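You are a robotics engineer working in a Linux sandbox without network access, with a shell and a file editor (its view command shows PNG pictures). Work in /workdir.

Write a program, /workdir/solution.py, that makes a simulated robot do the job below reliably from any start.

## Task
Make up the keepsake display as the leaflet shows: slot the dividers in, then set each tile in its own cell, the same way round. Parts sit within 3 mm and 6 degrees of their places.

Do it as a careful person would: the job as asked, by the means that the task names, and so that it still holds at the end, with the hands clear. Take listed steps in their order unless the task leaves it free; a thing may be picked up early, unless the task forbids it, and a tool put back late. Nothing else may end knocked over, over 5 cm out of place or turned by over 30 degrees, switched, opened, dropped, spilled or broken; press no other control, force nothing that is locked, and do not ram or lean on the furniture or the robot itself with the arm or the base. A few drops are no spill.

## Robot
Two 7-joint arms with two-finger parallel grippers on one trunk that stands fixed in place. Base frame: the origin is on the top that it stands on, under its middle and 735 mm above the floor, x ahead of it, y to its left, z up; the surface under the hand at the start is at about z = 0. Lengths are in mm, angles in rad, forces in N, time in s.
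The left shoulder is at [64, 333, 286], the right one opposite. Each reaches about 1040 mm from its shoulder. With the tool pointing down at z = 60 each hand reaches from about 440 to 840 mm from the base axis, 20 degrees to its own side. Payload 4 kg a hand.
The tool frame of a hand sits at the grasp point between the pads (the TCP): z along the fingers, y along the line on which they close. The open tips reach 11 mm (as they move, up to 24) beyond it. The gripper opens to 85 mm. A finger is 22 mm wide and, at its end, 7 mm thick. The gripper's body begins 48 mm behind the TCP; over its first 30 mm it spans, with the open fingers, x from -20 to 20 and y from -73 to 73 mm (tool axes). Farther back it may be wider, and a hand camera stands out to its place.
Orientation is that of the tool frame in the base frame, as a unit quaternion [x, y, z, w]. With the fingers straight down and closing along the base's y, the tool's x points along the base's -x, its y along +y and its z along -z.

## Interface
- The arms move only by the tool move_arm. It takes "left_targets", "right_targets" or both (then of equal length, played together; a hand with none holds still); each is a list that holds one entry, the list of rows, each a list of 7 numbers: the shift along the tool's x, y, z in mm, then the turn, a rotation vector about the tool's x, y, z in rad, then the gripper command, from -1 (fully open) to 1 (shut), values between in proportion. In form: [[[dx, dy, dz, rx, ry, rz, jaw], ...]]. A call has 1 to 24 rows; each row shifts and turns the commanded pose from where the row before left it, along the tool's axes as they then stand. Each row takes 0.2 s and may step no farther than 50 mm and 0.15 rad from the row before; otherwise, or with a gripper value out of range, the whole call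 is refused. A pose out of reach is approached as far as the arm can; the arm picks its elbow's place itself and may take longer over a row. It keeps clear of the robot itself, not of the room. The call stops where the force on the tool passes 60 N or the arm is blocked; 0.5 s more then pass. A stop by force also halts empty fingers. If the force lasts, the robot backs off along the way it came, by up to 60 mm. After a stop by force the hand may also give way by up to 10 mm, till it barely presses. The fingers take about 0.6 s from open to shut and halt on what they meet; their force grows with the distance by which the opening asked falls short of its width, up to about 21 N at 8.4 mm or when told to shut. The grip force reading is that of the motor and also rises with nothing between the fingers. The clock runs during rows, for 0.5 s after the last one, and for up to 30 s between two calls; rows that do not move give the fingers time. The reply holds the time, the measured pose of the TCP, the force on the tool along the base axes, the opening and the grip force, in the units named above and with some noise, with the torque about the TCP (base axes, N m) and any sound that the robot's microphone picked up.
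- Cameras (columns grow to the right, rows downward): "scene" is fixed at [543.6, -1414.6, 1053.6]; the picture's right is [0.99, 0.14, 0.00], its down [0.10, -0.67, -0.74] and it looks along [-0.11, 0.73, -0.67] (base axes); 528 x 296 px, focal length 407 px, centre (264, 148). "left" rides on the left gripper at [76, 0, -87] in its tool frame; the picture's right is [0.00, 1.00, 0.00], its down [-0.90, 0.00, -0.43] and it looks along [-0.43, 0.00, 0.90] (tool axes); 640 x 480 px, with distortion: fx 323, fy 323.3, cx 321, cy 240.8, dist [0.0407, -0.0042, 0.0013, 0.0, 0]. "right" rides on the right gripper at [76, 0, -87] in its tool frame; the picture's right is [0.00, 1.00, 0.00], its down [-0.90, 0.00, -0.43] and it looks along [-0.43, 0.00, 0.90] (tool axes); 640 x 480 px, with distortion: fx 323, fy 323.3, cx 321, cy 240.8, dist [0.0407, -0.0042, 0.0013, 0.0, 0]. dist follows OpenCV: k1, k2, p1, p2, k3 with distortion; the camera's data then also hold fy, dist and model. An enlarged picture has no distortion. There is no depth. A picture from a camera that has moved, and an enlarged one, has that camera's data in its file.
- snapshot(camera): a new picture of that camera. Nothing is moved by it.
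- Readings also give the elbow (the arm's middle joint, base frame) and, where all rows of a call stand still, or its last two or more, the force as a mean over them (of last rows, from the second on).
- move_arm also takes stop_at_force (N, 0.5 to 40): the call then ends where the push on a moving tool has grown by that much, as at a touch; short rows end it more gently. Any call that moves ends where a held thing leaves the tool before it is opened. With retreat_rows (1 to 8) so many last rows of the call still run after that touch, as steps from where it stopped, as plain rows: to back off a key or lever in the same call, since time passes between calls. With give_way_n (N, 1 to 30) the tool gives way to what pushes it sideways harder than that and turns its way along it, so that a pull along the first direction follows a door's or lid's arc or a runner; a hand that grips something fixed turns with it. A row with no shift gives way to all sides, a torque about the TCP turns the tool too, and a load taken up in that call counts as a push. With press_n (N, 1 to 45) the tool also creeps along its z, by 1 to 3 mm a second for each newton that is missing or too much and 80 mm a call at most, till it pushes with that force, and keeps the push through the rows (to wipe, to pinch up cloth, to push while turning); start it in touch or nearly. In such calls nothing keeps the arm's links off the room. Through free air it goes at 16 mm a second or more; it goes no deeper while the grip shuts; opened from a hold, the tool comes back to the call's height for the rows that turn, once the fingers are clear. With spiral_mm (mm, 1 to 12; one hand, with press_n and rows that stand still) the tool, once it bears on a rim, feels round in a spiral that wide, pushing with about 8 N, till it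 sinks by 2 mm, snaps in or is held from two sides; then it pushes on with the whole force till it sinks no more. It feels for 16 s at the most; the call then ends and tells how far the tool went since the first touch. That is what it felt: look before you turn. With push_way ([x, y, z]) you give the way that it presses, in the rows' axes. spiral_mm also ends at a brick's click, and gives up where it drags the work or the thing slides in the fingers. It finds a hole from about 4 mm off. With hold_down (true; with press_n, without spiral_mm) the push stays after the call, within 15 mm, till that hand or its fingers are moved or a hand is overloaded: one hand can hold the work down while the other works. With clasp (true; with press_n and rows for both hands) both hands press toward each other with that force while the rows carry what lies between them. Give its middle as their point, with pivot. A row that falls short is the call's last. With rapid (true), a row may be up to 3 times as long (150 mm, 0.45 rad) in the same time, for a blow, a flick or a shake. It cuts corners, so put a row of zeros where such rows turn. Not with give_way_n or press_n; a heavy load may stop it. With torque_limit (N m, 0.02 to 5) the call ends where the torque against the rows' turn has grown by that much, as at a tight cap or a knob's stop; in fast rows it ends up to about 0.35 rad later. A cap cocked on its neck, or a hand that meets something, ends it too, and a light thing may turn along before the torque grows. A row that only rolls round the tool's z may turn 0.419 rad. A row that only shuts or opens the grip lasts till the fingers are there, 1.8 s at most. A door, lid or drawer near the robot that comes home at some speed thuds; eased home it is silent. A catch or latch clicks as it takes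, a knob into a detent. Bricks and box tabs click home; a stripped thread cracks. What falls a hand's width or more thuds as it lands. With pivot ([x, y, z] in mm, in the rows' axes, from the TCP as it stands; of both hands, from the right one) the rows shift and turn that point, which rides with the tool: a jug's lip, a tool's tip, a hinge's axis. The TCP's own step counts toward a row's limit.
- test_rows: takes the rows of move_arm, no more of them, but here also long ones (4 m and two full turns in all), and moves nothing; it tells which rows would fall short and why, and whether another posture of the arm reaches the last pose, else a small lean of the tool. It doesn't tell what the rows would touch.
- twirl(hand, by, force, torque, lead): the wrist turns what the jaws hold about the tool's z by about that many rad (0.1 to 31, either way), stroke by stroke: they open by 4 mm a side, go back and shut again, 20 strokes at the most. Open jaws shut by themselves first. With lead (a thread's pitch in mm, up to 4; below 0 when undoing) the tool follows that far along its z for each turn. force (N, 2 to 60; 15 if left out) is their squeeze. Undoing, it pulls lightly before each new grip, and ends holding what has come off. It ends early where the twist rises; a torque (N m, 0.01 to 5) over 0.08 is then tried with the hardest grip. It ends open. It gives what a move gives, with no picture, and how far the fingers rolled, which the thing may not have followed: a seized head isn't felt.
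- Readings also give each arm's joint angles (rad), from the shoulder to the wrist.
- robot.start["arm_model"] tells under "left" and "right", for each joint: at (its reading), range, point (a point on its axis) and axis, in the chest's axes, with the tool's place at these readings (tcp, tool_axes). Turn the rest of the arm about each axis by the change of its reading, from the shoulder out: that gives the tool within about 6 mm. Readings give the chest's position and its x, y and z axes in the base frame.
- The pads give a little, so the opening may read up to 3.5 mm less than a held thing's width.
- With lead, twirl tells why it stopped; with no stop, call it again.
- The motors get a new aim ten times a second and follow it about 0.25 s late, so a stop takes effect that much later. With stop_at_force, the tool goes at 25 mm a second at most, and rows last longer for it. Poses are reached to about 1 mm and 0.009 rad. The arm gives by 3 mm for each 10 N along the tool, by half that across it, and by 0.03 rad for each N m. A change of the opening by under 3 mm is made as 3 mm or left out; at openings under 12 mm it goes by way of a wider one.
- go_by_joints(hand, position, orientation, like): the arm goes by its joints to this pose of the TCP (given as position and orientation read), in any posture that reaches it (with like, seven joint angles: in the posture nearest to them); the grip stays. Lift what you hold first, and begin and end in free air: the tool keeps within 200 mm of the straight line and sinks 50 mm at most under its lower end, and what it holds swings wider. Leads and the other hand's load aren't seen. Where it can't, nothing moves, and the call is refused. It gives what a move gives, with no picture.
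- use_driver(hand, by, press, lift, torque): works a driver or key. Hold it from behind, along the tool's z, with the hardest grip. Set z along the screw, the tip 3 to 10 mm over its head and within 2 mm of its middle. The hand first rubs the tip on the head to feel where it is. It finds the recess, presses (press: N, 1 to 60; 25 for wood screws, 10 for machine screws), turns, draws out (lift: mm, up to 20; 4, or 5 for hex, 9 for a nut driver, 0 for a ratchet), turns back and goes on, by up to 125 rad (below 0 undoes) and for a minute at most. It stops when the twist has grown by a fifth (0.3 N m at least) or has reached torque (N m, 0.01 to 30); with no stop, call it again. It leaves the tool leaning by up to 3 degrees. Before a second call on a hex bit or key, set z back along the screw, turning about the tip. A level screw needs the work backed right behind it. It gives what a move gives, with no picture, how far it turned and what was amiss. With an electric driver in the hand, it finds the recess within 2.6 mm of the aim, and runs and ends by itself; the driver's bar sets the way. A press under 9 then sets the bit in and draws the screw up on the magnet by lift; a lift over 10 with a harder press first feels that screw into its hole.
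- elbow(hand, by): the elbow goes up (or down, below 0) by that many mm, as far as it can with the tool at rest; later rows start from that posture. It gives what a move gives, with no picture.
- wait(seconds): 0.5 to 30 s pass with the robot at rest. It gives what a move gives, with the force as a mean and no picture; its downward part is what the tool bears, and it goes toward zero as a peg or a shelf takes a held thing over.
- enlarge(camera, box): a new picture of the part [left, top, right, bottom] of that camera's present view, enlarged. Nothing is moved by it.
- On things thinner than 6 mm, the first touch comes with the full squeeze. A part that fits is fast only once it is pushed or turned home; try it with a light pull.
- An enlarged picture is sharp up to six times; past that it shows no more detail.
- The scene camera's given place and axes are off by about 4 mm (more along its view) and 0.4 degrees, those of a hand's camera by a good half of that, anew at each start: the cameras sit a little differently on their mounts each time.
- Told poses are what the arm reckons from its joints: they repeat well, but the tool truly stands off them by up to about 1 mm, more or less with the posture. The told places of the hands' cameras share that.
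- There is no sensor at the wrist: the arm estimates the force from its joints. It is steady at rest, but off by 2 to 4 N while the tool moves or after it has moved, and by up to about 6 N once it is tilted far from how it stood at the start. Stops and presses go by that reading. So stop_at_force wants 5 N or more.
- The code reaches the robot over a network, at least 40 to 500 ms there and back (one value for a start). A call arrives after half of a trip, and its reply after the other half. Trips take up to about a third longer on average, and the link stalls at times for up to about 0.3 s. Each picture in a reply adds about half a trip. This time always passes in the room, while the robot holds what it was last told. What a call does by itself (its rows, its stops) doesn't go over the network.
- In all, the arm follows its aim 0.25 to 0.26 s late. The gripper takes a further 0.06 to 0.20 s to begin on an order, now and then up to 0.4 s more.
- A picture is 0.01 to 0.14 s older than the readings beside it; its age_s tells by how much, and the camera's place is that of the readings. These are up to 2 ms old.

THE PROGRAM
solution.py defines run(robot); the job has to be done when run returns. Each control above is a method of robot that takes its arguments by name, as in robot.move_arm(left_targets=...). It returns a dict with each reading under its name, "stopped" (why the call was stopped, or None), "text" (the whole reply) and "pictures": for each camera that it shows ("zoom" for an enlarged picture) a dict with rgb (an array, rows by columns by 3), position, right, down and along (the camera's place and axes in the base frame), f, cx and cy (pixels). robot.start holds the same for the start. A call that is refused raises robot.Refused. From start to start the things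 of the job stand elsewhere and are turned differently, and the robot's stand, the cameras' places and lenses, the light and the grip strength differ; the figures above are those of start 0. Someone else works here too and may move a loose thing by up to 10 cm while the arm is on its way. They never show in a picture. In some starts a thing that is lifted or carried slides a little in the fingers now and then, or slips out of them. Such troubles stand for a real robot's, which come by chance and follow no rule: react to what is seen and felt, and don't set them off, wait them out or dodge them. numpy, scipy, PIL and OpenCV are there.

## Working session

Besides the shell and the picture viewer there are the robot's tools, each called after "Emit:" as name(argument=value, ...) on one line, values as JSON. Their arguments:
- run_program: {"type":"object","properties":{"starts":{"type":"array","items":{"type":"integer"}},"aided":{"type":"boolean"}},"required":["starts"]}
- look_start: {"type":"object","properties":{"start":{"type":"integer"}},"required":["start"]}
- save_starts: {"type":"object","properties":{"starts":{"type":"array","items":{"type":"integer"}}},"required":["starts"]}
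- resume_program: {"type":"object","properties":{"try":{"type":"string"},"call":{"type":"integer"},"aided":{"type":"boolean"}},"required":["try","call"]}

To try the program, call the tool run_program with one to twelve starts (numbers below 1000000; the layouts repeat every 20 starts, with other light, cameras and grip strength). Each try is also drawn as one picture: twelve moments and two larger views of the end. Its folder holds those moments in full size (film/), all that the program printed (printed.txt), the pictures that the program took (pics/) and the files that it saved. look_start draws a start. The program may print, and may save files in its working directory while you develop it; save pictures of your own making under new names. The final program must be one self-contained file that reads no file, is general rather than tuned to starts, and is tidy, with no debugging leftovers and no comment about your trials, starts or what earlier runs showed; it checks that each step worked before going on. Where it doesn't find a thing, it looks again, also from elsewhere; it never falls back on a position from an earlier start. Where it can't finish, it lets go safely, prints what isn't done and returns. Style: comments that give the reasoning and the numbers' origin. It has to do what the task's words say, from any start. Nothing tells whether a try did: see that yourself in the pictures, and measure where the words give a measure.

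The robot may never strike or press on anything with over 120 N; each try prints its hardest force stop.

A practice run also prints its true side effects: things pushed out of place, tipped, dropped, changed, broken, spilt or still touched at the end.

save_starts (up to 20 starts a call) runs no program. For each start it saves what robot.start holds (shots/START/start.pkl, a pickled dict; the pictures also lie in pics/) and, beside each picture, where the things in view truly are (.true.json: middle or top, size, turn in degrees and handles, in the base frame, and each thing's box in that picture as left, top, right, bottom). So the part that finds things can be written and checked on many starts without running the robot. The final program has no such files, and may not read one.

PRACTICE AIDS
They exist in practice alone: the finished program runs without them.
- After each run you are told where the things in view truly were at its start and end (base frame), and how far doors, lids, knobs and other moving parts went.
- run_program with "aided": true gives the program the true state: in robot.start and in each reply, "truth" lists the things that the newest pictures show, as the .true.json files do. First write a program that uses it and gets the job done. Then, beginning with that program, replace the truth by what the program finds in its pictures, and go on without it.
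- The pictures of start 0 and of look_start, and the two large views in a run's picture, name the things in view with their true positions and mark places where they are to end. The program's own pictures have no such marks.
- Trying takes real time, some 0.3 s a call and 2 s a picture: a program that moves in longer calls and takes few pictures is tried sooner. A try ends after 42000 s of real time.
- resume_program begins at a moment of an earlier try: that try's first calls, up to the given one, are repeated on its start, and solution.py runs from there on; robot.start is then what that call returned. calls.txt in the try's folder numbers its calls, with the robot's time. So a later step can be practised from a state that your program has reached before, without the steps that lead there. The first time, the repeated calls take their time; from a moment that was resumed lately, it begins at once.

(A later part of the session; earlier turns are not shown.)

```bash
cd /workdir && ls && wc -l src/*.py && cat build.sh
```

```text
__pycache__
base.py
build.sh
dev.py
exp
exp1.py
fits.pkl
m1.py
m2.py
m3.py
m4.py
m5.py
m6.py
m7.py
m8.py
m9.py
mounts.pkl
pics
runs
s1.py
s10.py
s11.py
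s12.py
s13.py
s14.py
s15.py
s16.py
s17.py
s18.py
s19.py
s2.py
s20.py
s21.py
s22.py
s23.py
s24.py
s25.py
s3.py
s4.py
s5.py
s6.py
s7.py
s8.py
s9.py
shots
solution.py
src
src_010
src_ctx3a
src_ctx4a
start0
sv.py
tile.py
v
   77 src/a_head.py
   70 src/b_kin.py
  199 src/c_arm.py
  288 src/d_vis.py
  262 src/e_kit.py
  210 src/f_find.py
   83 src/g_plan.py
  560 src/h_job.py
   76 src/z_debug.py
 1825 total
#!/bin/bash
# build.sh [dev]: concatenates the sources into solution.py
cd /workdir
if [ "$1" = dev ]; then cat src/*.py > solution.py; else cat src/[a-y]_*.py > solution.py; fi
python3 -m py_compile solution.py && wc -l solution.py
```

```bash
cd /workdir && cat src/a_head.py src/b_kin.py src/c_arm.py
```

```text
"""Make up the keepsake display."""
import contextlib
import itertools

import cv2
import numpy as np
from scipy.ndimage import gaussian_filter
from scipy.spatial.transform import Rotation
from scipy.stats import qmc

X_AXIS, Y_AXIS, UP = np.eye(3)


# ---------------------------------------------------------------- poses (4 x 4 matrices, mm and rad)

def pose(place=(0, 0, 0), turn=(0, 0, 0)):
    """A pose from a place and a rotation vector or matrix."""
    T = np.eye(4)
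    turn = np.asarray(turn, float)
    T[:3, :3] = turn if turn.ndim == 2 else cv2.Rodrigues(turn)[0]
    T[:3, 3] = place
    return T


def inv(T):
    return pose(-T[:3, :3].T @ T[:3, 3], T[:3, :3].T)


def apply(T, points):
    return np.asarray(points, float) @ T[:3, :3].T + T[:3, 3]


def rotvec(T):
    return Rotation.from_matrix(T[:3, :3]).as_rotvec()


def yaw_of(T):
    return np.arctan2(T[1, 0] - T[0, 1], T[0, 0] + T[1, 1])


def tilt_of(T):
    return np.arccos(np.clip(abs(T[2, 2]), 0, 1))


def flat(x, y, z, yaw):
    return pose((x, y, z), (0, 0, yaw))


def shifted(T, shift):
    return pose(shift) @ T


def at_height(T, z):
    return shifted(T, (0, 0, z - T[2, 3]))


def wrap(angle):
    return (angle + np.pi) % (2 * np.pi) - np.pi


def unit(v):
    v = np.asarray(v, float)
    return v / np.linalg.norm(v, axis=-1, keepdims=True)


def gap(A, B):
    """Distance and angle between two poses."""
    return np.linalg.norm(A[:3, 3] - B[:3, 3]), np.linalg.norm(rotvec(inv(A) @ B))


FINGERS_DOWN = pose(turn=np.diag([-1.0, 1.0, -1.0]))


def downward(x, y, z, yaw, lean=0.0):
    """Tool pose with the fingers down; the camera then looks towards the heading `yaw`."""
    return flat(x, y, z, yaw) @ FINGERS_DOWN @ pose(turn=(0, lean, 0))


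# ---------------------------------------------------------------- the arm's kinematics

class Chain:
    """The joint model that the robot gives. It is good to 6 mm, so it only serves to plan."""

    def __init__(self, start, side):
        model = start['arm_model'][side]
        chest = pose(start['chest position'], np.array(start['chest axes'], float).T)
        self.at = np.array(model['at'])
        self.limits = np.array(model['range'])
        self.points = apply(chest, model['point'])
        self.axes = unit(np.array(model['axis']) @ chest[:3, :3].T)
        self.tool = chest @ pose(model['tcp'], Rotation.from_matrix(np.array(model['tool_axes']).T).as_matrix())
        self.shoulder = np.array([*self.points[0, :2], self.points[1, 2]])

    def forward(self, joints):
        """Tool pose and its Jacobian."""
        R, t = np.eye(3), np.zeros(3)
        axes, points = np.empty((7, 3)), np.empty((7, 3))
        for i, change in enumerate(joints - self.at):
            axes[i], points[i] = R @ self.axes[i], R @ self.points[i] + t
            R = R @ cv2.Rodrigues(self.axes[i] * change)[0]
            t = points[i] - R @ self.points[i]
        T = pose(t, R) @ self.tool
        return T, np.vstack([np.cross(axes, T[:3, 3] - points).T, axes.T])

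    def elbow(self, joints):
        lift, heading = joints[1], joints[0] * np.sign(self.axes[0, 2])
        return self.shoulder + UPPER_ARM * np.array([np.sin(lift) * np.cos(heading), np.sin(lift) * np.sin(heading),
                                                     np.cos(lift)])

    def solve(self, T):
        """Joint angles with the elbow up (third joint at 0), or None if the pose is out of reach."""
        wrist = T[:3, 3] - WRIST_TO_TCP * T[:3, 2] - self.shoulder
        reach = np.linalg.norm(wrist)
        if not 200 < reach < UPPER_ARM + FOREARM - 2:
            return None
        bend = np.arccos((reach ** 2 - UPPER_ARM ** 2 - FOREARM ** 2) / (2 * UPPER_ARM * FOREARM))
        lift = np.arccos(wrist[2] / reach) - np.arctan2(FOREARM * np.sin(bend), UPPER_ARM + FOREARM * np.cos(bend))
        q = np.array([np.arctan2(wrist[1], wrist[0]) * np.sign(self.axes[0, 2]), lift, 0, bend,
                      0, max(np.pi - lift - bend, 0.3), 0])
        S, J = self.forward(q)
        q[6] = wrap(yaw_of(T @ inv(S))) * np.sign(J[5, 6])
        free = [0, 1, 3, 4, 5, 6]
        for _ in range(20):
            S, J = self.forward(q)
            miss = np.r_[T[:3, 3] - S[:3, 3], cv2.Rodrigues(T[:3, :3] @ S[:3, :3].T)[0].ravel()]
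            if np.abs(miss[:3]).max() < 1 and np.abs(miss[3:]).max() < 0.005:
                return wrap(q)
            step = np.linalg.lstsq(J[:, free], miss, rcond=None)[0]
            q[free] += step * min(1, 0.5 / np.abs(step).max())
        return None

    def strain(self, T):
        """0 for an easy pose, growing as a joint nears a stop or a singular posture; inf out of reach."""
        q = self.solve(T)
        if q is None:
            return np.inf
        # For each danger: the room that is left, and the room from which on it is of no concern.
        room = np.array([(self.limits[3, 1] - q[3] - 0.02, 0.15), (q[3] - 0.25, 0.45),
                         (self.limits[6, 1] - abs(q[6]) - 0.15, 0.5), (q[5] - 0.15, 0.3),
                         (self.limits[5, 1] - q[5] - 0.1, 0.3), (1.3 - abs(q[4]), 0.8)])
        if room[:, 0].min() < 0:
            return np.inf
        return float((np.clip(1 - room[:, 0] / room[:, 1], 0, 1) ** 2).sum())


# Link lengths: the distances between the joints' points in robot.start["arm_model"].
UPPER_ARM, FOREARM, WRIST_TO_TCP = 420.8, 314.3, 309.5


# ---------------------------------------------------------------- moving a hand

OPEN = 85.0
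RELEASE = 7.0       # the jaws let go by this much: clear of the part, and still clear of a cell's walls


class Trouble(Exception):
    """A step went wrong in a way that its caller has to mend."""


class Lost(Trouble):
    """A part has to be looked for anew."""


class Hand:
    """One arm: keeps its commanded and measured pose and turns target poses into rows."""

    def __init__(self, robot, side):
        self.robot, self.side = robot, side
        self.chain = Chain(robot.start, side)
        self.jaw = -1.0
        self.read(robot.start)
        self.aim = self.now.copy()
        self.lens = robot.start['pictures'][side]
        self.camera = inv(self.now) @ told_camera(self.lens)    # as told, in the tool's frame
        self.mount = np.eye(4)                                  # its true seat, in its told frame
        self.balance = None                                     # its colour gains in its last picture
        self.frame = None                                       # the frame's pose as this hand measures it
        self.strength = 32.0                                    # the full squeeze (N), until one has been read

    def read(self, reply):
        get = lambda name: reply[f'{self.side}_{name}']
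        self.now = pose(get('position'), Rotation.from_quat(get('orientation')).as_matrix())
        self.joints = np.array(get('joint angles'), float)
        self.force = np.array(get('contact_force'), float)
        self.opening = float(get('opening'))
        self.grip_force = float(get('grip_force'))
        self.stopped = reply['stopped']
        self.text = reply['text']

    def spin_to(self, start, goal):
        """The turn about the vertical from start to goal, the way round that the last joint allows."""
        spin = wrap(yaw_of(goal @ inv(start)))
        a, b = self.chain.solve(start), self.chain.solve(goal)
        if a is None or b is None:
            return spin
        sense = np.sign(self.chain.forward(a)[1][5, 6])
        roll = a[6] if start is not self.aim else self.joints[6] + wrap(a[6] - self.joints[6])
        by_joint = sense * (b[6] - roll) + np.sign(self.chain.axes[0, 2]) * (b[0] - a[0])
        return by_joint + wrap(spin - by_joint)

    def path(self, goals, step):
        """Poses from the present aim through the goals, each within a row's limits of the one before.

        The tool goes round the shoulder, and its lean changes apart from its spin, so that
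        the wrist stays in reach on the way if it is in reach at both ends.
        """
        poses, start = [], self.aim
        for goal in goals:
            first, last = self.polar(start), self.polar(goal)
            change = last - first
            change[1], change[3] = wrap(change[1]), wrap(change[3])
            if abs(change[3]) > 0.1:
                change[3] += 2 * np.pi * round((self.spin_to(start, goal) - change[3]) / (2 * np.pi))
            length = np.linalg.norm([change[0], change[1] * max(first[0], last[0]), change[2]])
            turn = np.hypot(change[3], np.linalg.norm(change[4:]))
            count = int(np.ceil(max(length / step, turn / 0.14, 1e-6)))
            for part in np.arange(1, count + 1) / count:
                radius, bearing, z, yaw, *lean = first + part * change
                x, y = self.chain.shoulder[:2] + radius * np.array([np.cos(bearing), np.sin(bearing)])
                poses.append(pose((x, y, z), (*lean, 0)) @ downward(0, 0, 0, yaw))
            start = goal
        return poses

    def polar(self, T):
        """A pose as radius, bearing and height round the shoulder, spin, and lean about the base's x and y."""
        x, y = T[:2, 3] - self.chain.shoulder[:2]
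        axis = np.cross(-UP, T[:3, 2])
        lean = axis / np.sinc(np.arccos(np.clip(-T[2, 2], -1, 1)) / np.pi)
        yaw = yaw_of(pose(turn=-lean) @ T @ FINGERS_DOWN)
        return np.array([np.hypot(x, y), np.arctan2(y, x), T[2, 3], yaw, lean[0], lean[1]])

    def send(self, rows, **options):
        self.read(self.robot.move_arm(**{f'{self.side}_targets': [rows]}, **options))

    def move(self, *goals, step=45.0, opening=None, **options):
        """Go through the goals. True if the hand got there unhindered."""
        if opening is not None:
            self.jaw = float(np.clip(1 - opening / 42.5, -1, 1))
        poses = self.path(goals, step)
        for first in range(0, len(poses), 24):
            starts = [self.aim, *poses[first:first + 24]]
            changes = [inv(a) @ b for a, b in zip(starts, starts[1:])]
            rows = np.array([[*change[:3, 3], *rotvec(change), self.jaw] for change in changes])
            self.aim = starts[-1]
            self.send(rows.tolist(), **options)
            if self.stopped:
                # The commanded pose then lies on the rows' line, as far along as the tool got.
                line = [T @ pose(part * row[:3], part * row[3:6]) for T, row in zip(starts, rows)
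                        for part in np.linspace(0, 1, 16)]
                self.aim = min(line, key=lambda T: np.dot(gap(T, self.now), (1, 100)))
            far, turned = gap(self.aim, self.now)
            if far > 6 or turned > 0.05 or 'commanded pose is now the measured' in str(self.stopped):
                self.aim = self.now.copy()
                return False
            if self.stopped:
                return False
        return True

    def line_up(self, goal, points):
        """Bring these points of the tool over where the goal has them, more finely than one move does."""
        self.move(goal, step=8.0)
        for _ in range(3):
            if self.stopped or np.abs(apply(self.now, points) - apply(goal, points))[:, :2].max() < 0.65:
                break
            # Half of the miss is put down to a lasting error, which all later moves then make up for.
            self.aim = shifted(self.aim, 0.5 * (self.now - self.aim)[:3, 3] * (1, 1, 0))
            # The arm passes over changes of aim under a millimetre, so the hand bobs up and comes anew.
            self.move(shifted(goal, (0, 0, 3)), goal)
        return not self.stopped and gap(self.now, goal)[0] < 4

    def set_jaws(self, *openings):
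        """Drive the jaws to these openings in turn."""
        commands = [float(np.clip(1 - opening / 42.5, -1, 1)) for opening in openings]
        self.jaw = commands[-1]
        self.send([[0, 0, 0, 0, 0, 0, command] for command in commands + [self.jaw]])

    def grasp(self, width):
        """Close on something of about this width. True if it is there.

        The squeeze is about a tenth of the full one for each mm asked under the width. A keepsake may
        crack under the full squeeze, so the jaws step up to it and stop at 10 to 12 N. Thin things get
        the full squeeze anyway, which tells how strong it is.
        """
        if width < 6:
            self.set_jaws(0)
            self.strength = self.grip_force if self.holding() else self.strength
        else:
            last = width - np.clip(110 / max(self.strength, 1), 3.1, 4.0)
            self.set_jaws(last + 6.2, last + 3.1, last)
        return self.holding() and abs(self.opening - width) < 3

    def holding(self):
        return self.opening > 42.5 * (1 - self.jaw) + 1.2

    def solids(self):
        return [solid.placed(self.now, 1.2) for solid in finger_solids(self.opening)]

    def body(self, joints=None):
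        """Balls that stand for the whole arm, as it is now or with these joint angles."""
        joints = self.joints if joints is None else joints
        T, hand = self.chain.forward(joints)[0], hand_balls(OPEN)
        ends = [self.chain.shoulder, self.chain.elbow(joints), T[:3, 3] - WRIST_TO_TCP * T[:3, 2]]
        links = np.vstack([np.linspace(a, b, 7) for a, b in zip(ends, ends[1:])])
        return np.vstack([np.c_[apply(T, hand[:, :3]), hand[:, 3]], np.c_[links, [60] * len(links)]])

    def picture(self, points=None, margin=15.0):
        """A view from this hand's camera: the whole of it, or enlarged round the given points."""
        if points is None:
            shot = self.robot.snapshot(camera=self.side)['pictures'][self.side]
        else:
            local = apply(inv(self.now @ self.camera @ self.mount), points)
            depth = np.maximum(local[:, 2:], 20)
            pixels = local[:, :2] / depth * self.lens['f'] + (self.lens['cx'], self.lens['cy'])
            size = np.array(self.lens['rgb'].shape[1::-1])
            pad = margin * self.lens['f'] / depth
            low, high = np.clip((pixels - pad).min(0), 0, size), np.clip((pixels + pad).max(0), 0, size)
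            half = size / 2 * np.clip(((high - low) / size).max(), 1 / 5, 1)
            middle = np.clip((low + high) / 2, half, size - half)
            box = [int(round(v)) for v in (*(middle - half), *(middle + half))]
            shot = self.robot.enlarge(camera=self.side, box=box)['pictures']['zoom']
        view = View(shot, self.mount, self.balance)
        self.balance = view.balance
        # The camera's axes are told more finely than the tool's quaternion, so they refine the reading.
        self.now = pose(self.now[:3, 3], (view.told @ inv(self.camera))[:3, :3])
        view.blockers = self.solids()
        return view

    def swing(self, T):
        """Go by the joints, which also brings the elbow back up. Only for high in free air."""
        joints = self.chain.solve(T)
        if joints is None:
            return False
        try:
            self.read(self.robot.go_by_joints(
                hand=self.side, position=T[:3, 3].tolist(), like=joints.tolist(),
                orientation=Rotation.from_matrix(T[:3, :3]).as_quat().tolist()))
        except self.robot.Refused:
            return False
        arrived = gap(T, self.now)[0] < 4 and not self.stopped
        self.aim = T.copy() if arrived else self.now.copy()
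        return arrived


def told_camera(picture):
    axes = np.array([picture['right'], picture['down'], picture['along']], float).T
    return pose(picture['position'], Rotation.from_matrix(axes).as_matrix())
```

```bash
cd /workdir && cat src/d_vis.py src/e_kit.py
```

```text
# ---------------------------------------------------------------- pictures and shapes

GAMMA = 2.2


class View:
    """A picture and the pose of the camera that took it."""

    def __init__(self, picture, mount=np.eye(4), balance=None):
        self.image = picture['rgb'].astype(np.float32)
        self.light = 255 * (self.image / 255) ** np.float32(GAMMA)
        self.balance = balance_of(self.light, balance)
        self.told = told_camera(picture)
        self.pose = self.told @ mount
        self.focal = np.array([picture['f'], picture.get('fy', picture['f'])])
        self.centre = np.array([picture['cx'], picture['cy']])
        self.lens = np.array(picture.get('dist', np.zeros(5)), float)
        self.blockers = []          # solids, in the base frame, that hide what lies behind them

    @property
    def eye(self):
        return self.pose[:3, 3]

    def project(self, points):
        local = (points - self.eye) @ self.pose[:3, :3]
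        xy = np.clip(local[..., :2] / np.maximum(local[..., 2:], 1e-3), -2, 2)
        if self.lens.any():
            k1, k2, p1, p2, k3 = self.lens
            x, y = xy[..., 0], xy[..., 1]
            r2 = x * x + y * y
            grow = 1 + r2 * (k1 + r2 * (k2 + r2 * k3))
            xy = np.stack([x * grow + 2 * p1 * x * y + p2 * (r2 + 2 * x * x),
                           y * grow + 2 * p2 * x * y + p1 * (r2 + 2 * y * y)], -1)
        return xy * self.focal + self.centre

    def shows(self, points, border=3):
        pixels = self.project(points)
        seen = ((pixels > border) & (pixels < np.array(self.image.shape[1::-1]) - 1 - border)).all(-1)
        for solid in self.blockers:
            seen &= ~solid.hides(points, self.eye)
        return seen

    def colours(self, points, linear=False):
        """The picture's colour at each point of a (rows, columns, 3) array of points."""
        pixels = self.project(points).astype(np.float32)
        return cv2.remap(self.light if linear else self.image, pixels, None, cv2.INTER_LINEAR, borderMode=cv2.BORDER_REPLICATE)

    def pixel_size(self, point):
        """Width in mm of a pixel at this point."""
        return abs((point - self.eye) @ self.pose[:3, 2]) / self.focal[0]


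class Solid:
    """A convex body: the points x with normals @ x <= offsets."""

    def __init__(self, normals, offsets):
        self.normals, self.offsets = np.array(normals, float), np.array(offsets, float)

    @classmethod
    def prism(cls, outline, bottom, top):
        ways = np.arange(16) * np.pi / 8
        sides = np.c_[np.cos(ways), np.sin(ways), 0 * ways]
        return cls([*sides, UP, -UP], [*(np.asarray(outline) @ sides[:, :2].T).max(0), top, -bottom])

    @classmethod
    def box(cls, low, high):
        return cls([*np.eye(3), *-np.eye(3)], [*high, *-np.array(low, float)])

    def placed(self, T, grow=0.0):
        normals = self.normals @ T[:3, :3].T
        return Solid(normals, self.offsets + normals @ T[:3, 3] + grow)

    def holds(self, points):
        return (points @ self.normals.T <= self.offsets).all(-1)

    def hides(self, points, eye):
        """Whether the line from each point to the eye passes through the body."""
        room = self.offsets - points @ self.normals.T
        rate = (eye - points) @ self.normals.T
        reached = room / np.where(np.abs(rate) < 1e-9, 1e-9, rate)
        enters = np.where(rate < 0, reached, 0).max(-1)
        leaves = np.where(rate >= 0, reached, 1).min(-1)
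        return np.maximum(enters, 0) < np.minimum(leaves, 1)


class Shape:
    """What a camera can see of a thing: points along its edges and painted lines, and its bodies."""

    def __init__(self, spacing):
        self.spacing = spacing
        self.points, self.ways, self.faces = np.zeros((0, 3)), np.zeros((0, 3)), np.zeros((0, 2, 3))
        self.painted, self.tags = np.zeros(0, bool), np.zeros(0, int)
        self.bodies = []        # (solid, tags of the edges that it can hide)

    def edge(self, a, b, face, other_face, tag, painted=False, count=None):
        a, b = np.array(a, float), np.array(b, float)
        count = count or max(1, round(np.linalg.norm(b - a) / self.spacing))
        part = (np.arange(count)[:, None] + 0.5) / count
        self.points = np.vstack([self.points, a + part * (b - a)])
        self.ways = np.vstack([self.ways, np.tile(unit(b - a), (count, 1))])
        self.faces = np.vstack([self.faces, np.tile([face, other_face], (count, 1, 1))])
        self.painted = np.r_[self.painted, [painted] * count]
        self.tags = np.r_[self.tags, [tag] * count]

    def loop(self, outline, z, tag, face=UP, walled=False, painted=False):
        """The edges of a level outline that runs anticlockwise. If walled, they also show from the side."""
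        corners = np.c_[outline, np.full(len(outline), z)]
        for a, b in zip(corners, np.roll(corners, -1, 0)):
            self.edge(a, b, face, unit(np.cross(b - a, UP)) if walled else face, tag, painted)

    def facing(self, T, eye):
        """Which points the thing itself lets an eye see."""
        eye = apply(inv(T), eye)
        seen = (np.einsum('nkj,nj->nk', self.faces, unit(eye - self.points)).max(1) > 0.12)
        for solid, tags in self.bodies:
            seen &= ~(np.isin(self.tags, tags) & solid.hides(self.points, eye))
        return seen

    def visible(self, T, view):
        return self.facing(T, view.eye) & view.shows(apply(T, self.points))


def rectangle(width, depth):
    return np.array([(-1, -1), (1, -1), (1, 1), (-1, 1)]) * (width / 2, depth / 2)


def circle(radius, corners=24):
    angles = np.arange(corners) * 2 * np.pi / corners
    return radius / np.cos(np.pi / corners) * np.c_[np.cos(angles), np.sin(angles)]


# ---------------------------------------------------------------- fitting a shape to pictures

class Marks:
    """For each visible point of a shape: how far across its edge the picture shows likely edges (mm)."""

    KEPT = 4

    def __init__(self, shape, T, view, reach):
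        self.index = np.flatnonzero(shape.visible(T, view))
        points = apply(T, shape.points[self.index])
        ways = shape.ways[self.index] @ T[:3, :3].T
        self.across = unit(np.cross(ways, points - view.eye))
        self.by_thing = np.c_[self.across, np.cross(points - T[:3, 3], self.across)]
        self.by_camera = -np.c_[self.across, np.cross(points - view.eye, self.across)]
        self.offsets = self.strengths = np.zeros((len(points), self.KEPT))
        if not len(points):
            return
        pixel = view.pixel_size(points.mean(0))
        pitch = max(0.7 * pixel, reach / 40)
        steps = pitch * np.arange(-int(reach / pitch) - 6, int(reach / pitch) + 7)
        lines = points[:, None] + steps[:, None] * self.across[:, None]
        along = np.linspace(-0.4, 0.4, 5) * shape.spacing
        profile = sum(view.colours(lines + s * ways[:, None], True) for s in along) / len(along)
        # Contrast is judged against the brightness nearby, so that dim pictures and shade count alike.
        level = np.sqrt(cv2.blur(profile.mean(2), (9, 1)) + 10)
        smooth = cv2.GaussianBlur(profile, (7, 1), 1.2)
        width = max(2, round(0.7 / pitch))
        plain = cv2.morphologyEx(smooth, cv2.MORPH_OPEN, np.ones((1, 2 * width + 1), np.uint8))   # less thin pale lines
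        response = np.linalg.norm(np.roll(plain, -1, 1) - np.roll(plain, 1, 1), axis=2)
        painted = shape.painted[self.index]
        if painted.any():
            pale = smooth[painted].min(2)
            response[painted] = 1.5 * (pale - (np.roll(pale, width, 1) + np.roll(pale, -width, 1)) / 2)
        response /= level
        before, after = np.roll(response, 1, 1), np.roll(response, -1, 1)
        peaks = np.where((response > before) & (response >= after) & (np.abs(steps) <= reach), response, 0)
        best = np.argsort(-peaks, 1)[:, :self.KEPT]
        take = lambda values: np.take_along_axis(values, best, 1)
        bend = np.minimum(take(before + after - 2 * response), -1e-6)
        self.offsets = steps[best] + pitch * np.clip(0.5 * take(before - after) / bend, -0.5, 0.5)
        height = np.maximum(take(peaks), 0)
        self.strengths = height ** 2 / (height ** 2 + np.maximum(0.5, 0.25 * height[:, :1]) ** 2)

    def match(self, moved, width):
        """For each point, shifted across by `moved`: the miss to its best mark and that mark's weight."""
        miss = self.offsets - moved[:, None]
        weight = self.strengths * np.exp(-0.5 * (miss / width) ** 2)
        best = weight.argmax(1)[:, None]
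        return np.take_along_axis(miss, best, 1)[:, 0], np.take_along_axis(weight, best, 1)[:, 0]


def nudged(T, change):
    """T shifted by change[:3] and turned about its own origin by change[3:], both in the base's axes."""
    return pose(T[:3, 3] + change[:3], cv2.Rodrigues(np.asarray(change[3:], float))[0] @ T[:3, :3])


def polish(shape, T, views, spread, widths=(0.8, 0.5, 0.3)):
    """Least-squares fit to the nearest edges. `spread` says how far each of the six freedoms may go.

    Returns the pose and the share of the visible edges that the pictures bear out.
    """
    total, support = np.zeros(6), 0.0
    for width in widths:
        marks = [Marks(shape, T, view, 3 * width + 0.5) for view in views]
        change = np.zeros(6)
        for _ in range(4):
            A = np.diag(1.0 / np.square(spread))
            b = -A @ (total + change)
            weights = []
            for m, view in zip(marks, views):
                own = max(width, 0.6 * view.pixel_size(T[:3, 3]))
                miss, weight = m.match(m.by_thing @ change, own)
                weights.append(weight)
                A += (m.by_thing.T * weight) @ m.by_thing / own ** 2
                b += (m.by_thing.T * weight) @ miss / own ** 2
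            change += np.linalg.solve(A, b)
        T, total = nudged(T, change), total + change
        weights = np.concatenate(weights)
        support = weights.sum() / (len(weights) + 5)
    return T, support


DRAWS = np.random.default_rng(0).standard_normal((6, 300, 6))


def search(shape, T, views, spread, reach):
    """The pose near T whose edges agree best with the pictures, by ever narrower random draws."""
    marks = [Marks(shape, T, view, reach) for view in views]
    lever = np.vstack([m.by_thing for m in marks]).astype(np.float32)
    if len(lever) < 8:
        return T, 0.0
    offsets = np.vstack([m.offsets for m in marks]).astype(np.float32)
    strengths = np.vstack([m.strengths for m in marks]).astype(np.float32)
    least = max(0.5, views[0].pixel_size(T[:3, 3]))
    mean, root = np.zeros(6), np.diag(spread)
    for draws, width in zip(DRAWS, np.geomspace(max(reach / 4, least), least, len(DRAWS))):
        changes = np.vstack([mean, mean + draws @ root.T])
        miss = (offsets - (changes.astype(np.float32) @ lever.T)[:, :, None]) / np.float32(width)
        score = (strengths / (1 + miss * miss)).max(2).mean(1) - 0.004 * ((changes / spread) ** 2).sum(1)
        best = changes[np.argsort(-score)[:25]]
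        mean = best[:10].mean(0)
        root = np.linalg.cholesky(1.5 * np.cov(best.T) + np.diag(np.square(spread)) * 0.004)
    return nudged(T, mean), score.max()


def fit(shape, T, views, spread, reach):
    T, _ = search(shape, T, views, spread, reach)
    return polish(shape, T, views, spread)


def freedom(shift, rise, tilt, turn):
    return np.array([shift, shift, rise, tilt, tilt, turn], float)


def fit_from_afar(shape, T, view):
    """The pose of a level thing, from a guess that may be further off than its edges lie apart."""
    best = (T, 0.0)
    for shift in sorted(itertools.product(range(-10, 11, 5), range(-10, 11, 5), (-6, 0, 6)), key=np.linalg.norm):
        if best[1] < 0.8:
            best = max(best, fit(shape, shifted(T, shift), [view], freedom(3, 3, 0.001, 0.03), 7), key=lambda f: f[1])
    return best[0]


def fit_with_mount(shape, T, views):
    """Fit a level thing at T's height and the camera's true seat on the hand to views from several sides."""
    # A camera that sits off shows the thing off by as much the other way: that gives a first guess at both.
    seen = [fit_from_afar(shape, T, view) for view in views]
    x, y, *seat = np.linalg.lstsq(np.vstack([np.c_[X_AXIS, Y_AXIS, -view.told[:3, :3]] for view in views]),
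                                  np.ravel([S[:3, 3] - T[2, 3] * UP for S in seen]), rcond=None)[0]
    T, mount = flat(x, y, T[2, 3], yaw_of(seen[0])), pose(seat)
    # The cameras sit off by a few mm and 0.25 degrees; the arm adds about 0.3 mm to each view.
    size = 12 + 3 * len(views)
    prior = np.r_[freedom(8, 0.3, 0.002, 0.05), [3] * 3, [0.005] * 3, [0.3] * (size - 12)] ** -2.0
    total = np.zeros(size)
    for width in (2.0, 1.2, 0.8, 0.5, 0.3):
        found = []
        for i, view in enumerate(views):
            view.pose = shifted(view.told @ mount, total[12 + 3 * i:15 + 3 * i])
            m = Marks(shape, T, view, 3 * width + 0.5)
            J = np.zeros((len(m.index), size))
            J[:, :6] = m.by_thing
            J[:, 6:12] = m.by_camera @ np.kron(np.eye(2), view.pose[:3, :3])
            J[:, 12 + 3 * i:15 + 3 * i] = m.by_camera[:, :3]
            found.append((m, J))
        change = np.zeros(size)
        for _ in range(5):
            A, b, shares = np.diag(prior), -prior * (total + change), []
            for m, J in found:
                miss, weight = m.match(J @ change, width)
                A += (J.T * weight) @ J / width ** 2
                b += (J.T * weight) @ miss / width ** 2
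                shares.append(weight.sum() / (len(weight) + 5))
            change += np.linalg.solve(A, b)
        T, mount, total = nudged(T, change[:6]), mount @ pose(change[6:9], change[9:12]), total + change
    return T, mount, min(shares)


# ---------------------------------------------------------------- the kit
# All sizes are those of the parts themselves, taken off close pictures of them (mm).

FRAME_HALF, INSIDE_HALF = np.array([102.0, 87.0]), np.array([93.0, 78.0])
FRAME_HEIGHT, FRAME_DEPTH = 29.0, 24.0
BOARD_HALF, MAT_HEIGHT = np.array([420.0, 160.0]), 9.0      # the green board, which holds the frame in its middle
SLOT_X, SLOT_Y = 39.0, 30.0     # the slots' distances from the middle; the dividers' notches match them
PLATE = 10.0                    # thickness of a tile's plate
TALLEST = 50.0                  # no loose part stands higher over the table
RIM_CORNERS = np.c_[rectangle(*2 * FRAME_HALF), np.zeros(4)]
RIM, FOOT, LINE, TOP, STEM = range(5)   # tags of edges


def spans(half, gaps, clear):
    """The stretches of -half..half that keep `clear` away from each of the gaps."""
    ends = [-half, *[g + s * clear for g in sorted(gaps) for s in (-1, 1)], half]
    return list(zip(ends[::2], ends[1::2]))


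class Cue:
    """A level patch of a thing (an outline, less a hole) that has one of these colours."""

    def __init__(self, colours, height, *rings):
        self.colours, self.height, self.patches = colours, height, [(1.0, rings)]

    def unlike(self, *rings, weight=1.0):
        """A patch beside it that hasn't. With a weight over 2, the edge of a large area of that colour scores nothing."""
        self.patches.append((-weight, rings))
        return self

    def mask(self, yaw, pitch):
        """Weights on a grid, centred on the thing, that measure how well the cue is met."""
        half = int(max(np.linalg.norm(rings[0], axis=1).max() for _, rings in self.patches) / pitch) + 1
        turn, total = flat(0, 0, 0, yaw)[:2, :2].T / pitch, 0
        for sign, rings in self.patches:
            mask = np.zeros((2 * half + 1, 2 * half + 1), np.float32)
            cv2.fillPoly(mask, [np.round((ring @ turn + half) * 16).astype(np.int32) for ring in rings], 1.0, shift=4)
            total += sign * mask / mask.sum()
        return total


def frame_shape(dividers=()):
    """Origin in the middle of the rim's top, x along the long side, the name plate towards -y."""
    shape = Shape(4.0)
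    for divider in dividers:
        for a, b in spans(divider.length / 2 - 6, (-divider.notch, divider.notch), 5):
            for y in (-divider.THICK / 2, divider.THICK / 2):
                shape.edge(*apply(divider.seat, [(a, y, 0), (b, y, 0)]), UP, UP, RIM)
    for side in (-1, 1):
        for out, along, slot, i in ((X_AXIS, Y_AXIS, SLOT_Y, 0), (Y_AXIS, X_AXIS, SLOT_X, 1)):
            stretches = spans(INSIDE_HALF[1 - i] - 2, (-slot, slot), 5)
            if i == 1 and side < 0:
                stretches = [stretches[0], stretches[2]]    # the name plate lies between these
            for a, b in stretches:
                # The pale rim looks 0.2 mm broader than it is beside the dark inner wall.
                for distance in (FRAME_HALF[i] - 0.1, INSIDE_HALF[i] - 0.2):
                    shape.edge(side * distance * out + a * along, side * distance * out + b * along, UP, UP, RIM)
    return shape


BOARD_CUES = [Cue('mat', 0, rectangle(*2 * BOARD_HALF))]
FRAME_CUES = [Cue('brown pine black', -12, rectangle(*2 * FRAME_HALF)),
              Cue('mat', -FRAME_HEIGHT, rectangle(*2 * FRAME_HALF + 70), rectangle(*2 * FRAME_HALF + 16)),
              Cue('yellow', 0, rectangle(30, 6) + (0, 4 - FRAME_HALF[1]))]      # the brass name plate

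# The leaflet leans back on its stand; its origin is the middle of its foot, y pointing behind it.
# It is known by the blank margin along its foot, the two corners there, and its paper higher up.
LEAFLET_HALF, LEAFLET_HEIGHT, LEAFLET_LEAN, LEAFLET_DEPTH = 210.0, 265.0, 0.53, 185.0
LEAFLET_CUES = [Cue('white grey', 0, rectangle(2 * LEAFLET_HALF, 14) + (0, 9))
                .unlike(rectangle(2 * LEAFLET_HALF, 14) + (0, -9)),
                *[Cue('white grey', 8, rectangle(30, 12) + (side * (LEAFLET_HALF - 15), 12))
                  .unlike(rectangle(30, 12) + (side * (LEAFLET_HALF + 22), 12)) for side in (-1, 1)],
                Cue('white grey', 120, rectangle(2 * LEAFLET_HALF, 20) + (0, 120 * LEAFLET_LEAN))]


def leaflet_solids():
    """The leaflet with some room round it, and all that lies behind its stand, which backs on a wall."""
    face = unit((0, -1, LEAFLET_LEAN))
    return [Solid([face, X_AXIS, -X_AXIS, UP], [3, LEAFLET_HALF + 20, LEAFLET_HALF + 20, LEAFLET_HEIGHT + 3]),
            Solid([-Y_AXIS], [-LEAFLET_DEPTH])]


def frame_walls():
    return [Solid.box((*low, -FRAME_HEIGHT), (*high, 0)).placed(flat(0, 0, 0, yaw)) for yaw in (0, np.pi)
            for low, high in (((INSIDE_HALF[0], -FRAME_HALF[1]), FRAME_HALF),
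                              ((-FRAME_HALF[0], INSIDE_HALF[1]), FRAME_HALF))]


class Part:
    """What is known of a loose part's state."""

    turns, head = (0.0, np.pi), None    # unless it has a head, it may go in either way round

    def __init__(self, name):
        self.name, self.pose, self.seated = name, None, False
        self.missed = []                # places where a close look didn't show it
        self.looked_from = []           # the headings of those looks, so that the next comes from elsewhere
        self.upset = False              # it has fallen, so it may lie any way up


class Divider(Part):
    """Origin in the middle of the top edge, x along it. It is the same from either end."""

    THICK, HEIGHT = 4.0, 24.0

    def __init__(self, name, length, notch, notched_on_top, seat):
        super().__init__(name)
        self.seat, self.length, self.notch = seat, length, notch
        self.depth = self.HEIGHT                                    # from the origin down to the underside
        self.grips = [(np.pi / 2, self.THICK, 0.0)]
        self.tip_height = -14.0                                     # the pads cover 14 of the 24 mm
        half, t, h = length / 2, self.THICK / 2, self.HEIGHT
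        self.solids = [Solid.box((-half, -t, -h), (half, t, 0))]
        self.boxes, self.colours = [((-half, -t, -h), (half, t, 0))], ('pine', '')
        self.lookalikes = [np.eye(4), pose((0, 0, -h), (np.pi, 0, 0))]
        # It comes standing in two pairs of blocks.
        self.holders = [Solid.box((x - 6, -8.5, -h), (x + 6, 8.5, -12)) for x in (18 - half, half - 18)]
        self.corners = np.array([(x, y, z) for x in (-half, half) for y in (-t, t) for z in (-h, 0)])
        self.cues = [Cue('thin pine white', 0, rectangle(length, 4)).unlike(rectangle(length, 50), rectangle(length, 30)),
                     *[Cue('thin pine white', 0, rectangle(16, 4) + (side * (half - 8), 0))
                       .unlike(rectangle(12, 4) + (side * (half + 8), 0)) for side in (-1, 1)]]
        shape = self.shape = Shape(3.0)
        notches = (-notch, notch)
        mouth, floor = (0, -12.2) if notched_on_top else (-h, -11.8)
        for side in (-1, 1):
            y, face = side * t, side * Y_AXIS
            for a, b in spans(half - 1, notches if notched_on_top else (), 4.5):
                shape.edge((a, y, 0), (b, y, 0), UP, face, RIM)
            for a, b in spans(half - 1, () if notched_on_top else notches, 4.5):
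                shape.edge((a, y, -h), (b, y, -h), -UP, face, FOOT)
            for end in (-1, 1):
                shape.edge((end * half, y, -1), (end * half, y, 1 - h), face, end * X_AXIS, STEM, count=10)
            for x in notches:
                for wall in (-2.25, 2.25):
                    shape.edge((x + wall, y, mouth + np.sign(floor - mouth) * 4), (x + wall, y, floor),
                               face, face, STEM, count=3)
        for end in (-1, 1):
            # The ends are short, yet they alone fix the divider's place along itself: so, several points.
            shape.edge((end * half, -0.6, 0), (end * half, 0.6, 0), UP, end * X_AXIS, TOP, count=5)
            for x in notches if notched_on_top else ():
                shape.edge((x + end * 3.7, -0.6, 0), (x + end * 3.7, 0.6, 0), UP, UP, TOP, count=2)


class Tile(Part):
    """Origin in the middle of the plate's top, y towards the head of its keepsake."""

    depth = PLATE

    def __init__(self, name, size, outline, height, grips):
        super().__init__(name)
        self.size, self.outline, self.height = np.array(size, float), np.array(outline, float), height
        self.grips = grips      # heading of the jaws' line, the keepsake's width along it, and its middle
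        self.tip_height = height - 16.0
        plate = rectangle(*size)
        self.solids = [Solid.box((*plate[0], -PLATE), (*plate[2], 0)), Solid.prism(outline, 0, height)]
        self.boxes = [((*plate[0], -PLATE), (*plate[2], 0)),
                      ((*0.85 * self.outline.min(0), 0), (*0.85 * self.outline.max(0), height))]
        self.lookalikes = [flat(0, 0, 0, quarter * np.pi / 2) for quarter in range(4)]
        self.corners = np.vstack([np.c_[plate, [z] * 4] for z in (-PLATE, 0)]
                                 + [np.c_[outline, [height] * len(outline)]])
        self.shape = Shape(2.5)
        self.shape.loop(plate, 0, RIM, walled=True)
        self.shape.loop(plate, -PLATE, FOOT, -UP, walled=True)
        self.shape.bodies.append((self.solids[1].placed(np.eye(4), 0.7), [RIM, FOOT, LINE]))

    def coloured(self, plate, top):
        self.colours = plate, top + ' brown pine'       # most keepsakes have bare wooden sides
        self.cues = [Cue(plate, 0, rectangle(*self.size), self.outline), Cue(top, self.height, 0.85 * self.outline)]
        # A pale plate doesn't stand out from the table; then the keepsake has to.
        if 'pine' in plate:
            self.cues[1].unlike(2.1 * self.outline, 1.45 * self.outline, weight=4)
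        else:
            self.cues[0].unlike(rectangle(*self.size + 24), rectangle(*self.size + 6))
        return self

    def lined(self):
        """It has a white line painted round its plate."""
        self.shape.loop(rectangle(*self.size * 0.9 + (-0.2, 0.15)), 0, LINE, painted=True)
        return self

    def topped(self, *outlines):
        """These edges show on top of its keepsake."""
        for outline in outlines:
            self.shape.loop(np.array(outline, float), self.height, TOP)
        return self

    def headed(self, colour, spots, height=None):
        """It has a right way round: these spots have this colour, and those opposite them haven't."""
        self.head, self.turns = (colour, np.c_[spots, [height or self.height] * len(spots)]), (0.0,)
        return self


def all_round(width):
    return [(heading, width, 0.0) for heading in np.arange(8) * np.pi / 8]


def rays(angles, lengths):
    return np.c_[np.cos(angles), np.sin(angles)] * np.reshape(lengths, (-1, 1))


def make_kit():
    """The dividers and tiles in the leaflet's order, each with its seat in the frame's axes."""
    dividers = [Divider('long divider', 192, SLOT_X, True, flat(0, y, 0, 0)) for y in (SLOT_Y, -SLOT_Y)]
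    dividers += [Divider('short divider', 162, SLOT_Y, False, flat(x, 0, 0, np.pi / 2)) for x in (-SLOT_X, SLOT_X)]

    points = np.pi / 2 + np.arange(10) * np.pi / 5
    star = rays(points, [15.0, 8.4] * 5)
    house = [(-11, -14), (11, -14), (11, 3), (0, 15), (-11, 3)]
    lobe = [(11.5, -1.3), (13.3, 1.7), (13.7, 4.3), (13.2, 7), (11.5, 9.6), (9, 11.2), (6.2, 11.6), (3.5, 11)]
    heart = [(0, -13), *lobe, (0, 8.5), *[(-x, y) for x, y in lobe[::-1]]]
    petals = rays(np.add.outer(np.arange(7) * 2 * np.pi / 7, (0.74, 0.84, 0.94)).ravel(), 12.8)
    across, along = 0.0, np.pi / 2
    # The rows of the leaflet's plan "from above", from the back of the frame to its name plate.
    rows = [
        [Tile('cotton reel', (50, 44), circle(12), 28, all_round(24))
         .coloured('yellow', 'pine').lined().topped(circle(12)),
         Tile('house', (72, 44), house, 24, [(across, 22, 0), (along, 29, 0.5)])
         .coloured('green', 'white pine red').lined().topped(house).headed('red', [(0, -8), (0, -10), (0, -12)]),
         Tile('thimble', (50, 44), circle(9.5), 26, all_round(19))
         .coloured('purple', 'grey white black').lined()],
        # A star is held by one point against the two opposite ones, a heart by its point against its lobes.
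        [Tile('star', (50, 54), star, 24, [(a, 27.1, 1.4) for a in points[::2]])
         .coloured('blue sky', 'yellow').lined().topped(star).headed('yellow', 0.75 * star[::2]),
         Tile('photo', (72, 54), rectangle(46, 34), 24, [(along, 34, 0), (across, 46, 0)])
         .coloured('white pine', 'sky blue').topped(rectangle(42, 30), rectangle(45.5, 33.6))
         .headed('sky', [(x, y) for x in range(-18, 19, 6) for y in (11, 13)]),
         Tile('heart', (50, 54), heart, 24, [(along, 24.6, -0.7), (across, 27.4, 0)])
         .coloured('white', 'red').topped(heart).headed('red', [(-9.5, 7), (-7, 9), (7, 9), (9.5, 7)])],
        [Tile('rose', (50, 44), circle(14), 23, all_round(24))
         .coloured('pink', 'grey white').lined().headed('grey', petals, 19),
         Tile('toy block', (72, 44), rectangle(24, 24), 24, [(across, 24, 0), (along, 24, 0)])
         .coloured('red', 'pine white blue sky').lined().topped(rectangle(18, 18), circle(4.8, 12)),
         Tile('cork', (50, 44), circle(12), 29, all_round(24))
         .coloured('teal', 'brown pine').lined()]]
    # Each cell is 2 mm larger than its tile, and the dividers between them are 4 mm thick.
    for row, y in zip(rows, (55, 0, -55)):
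        for tile, x in zip(row, (-67, 0, 67)):
            tile.seat = flat(x, y, PLATE - FRAME_DEPTH, 0)
    return dividers, [tile for row in rows for tile in row]


def tip_reach(opening):
    """How far the finger tips stand beyond the TCP. They swing on links of 57 mm: 11 mm open, 24 mm shut."""
    return 23.6 - 57.0 + np.sqrt(57.0 ** 2 - (opening / 2 - 6.5) ** 2)


def finger_solids(opening):
    """Pads, the links behind them and the palm, in the tool's frame (outlines as the other hand's camera sees them)."""
    inner, tip = opening / 2, tip_reach(opening)
    knuckle = (63 + 0.15 * inner, -68 - 0.56 * inner)
    links = [([(inner, tip), (inner + 7.5, tip), (inner + 15, tip - 30), (inner, tip - 38)], 11),
             ([(inner + 3, tip - 36), (inner + 32, tip - 55), knuckle, (55, -100), (20, -100)], 14),
             ([(inner + 1, tip - 42), (inner + 15, tip - 42), (22, -90), (5, -90)], 20)]
    side_on = pose(turn=np.array([Y_AXIS, UP, X_AXIS]).T)
    return [Solid.box((-22, -40, -100), (22, 40, -70)), Solid.box((-45, -45, -300), (45, 45, -100)),
            *[Solid.prism(outline, -half, half).placed(flat(0, 0, 0, yaw) @ side_on)
              for outline, half in links for yaw in (0, np.pi)]]


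CAMERA_BODY = Solid.box((-19, -19, -36), (19, 19, 2))       # in the camera's own frame
```

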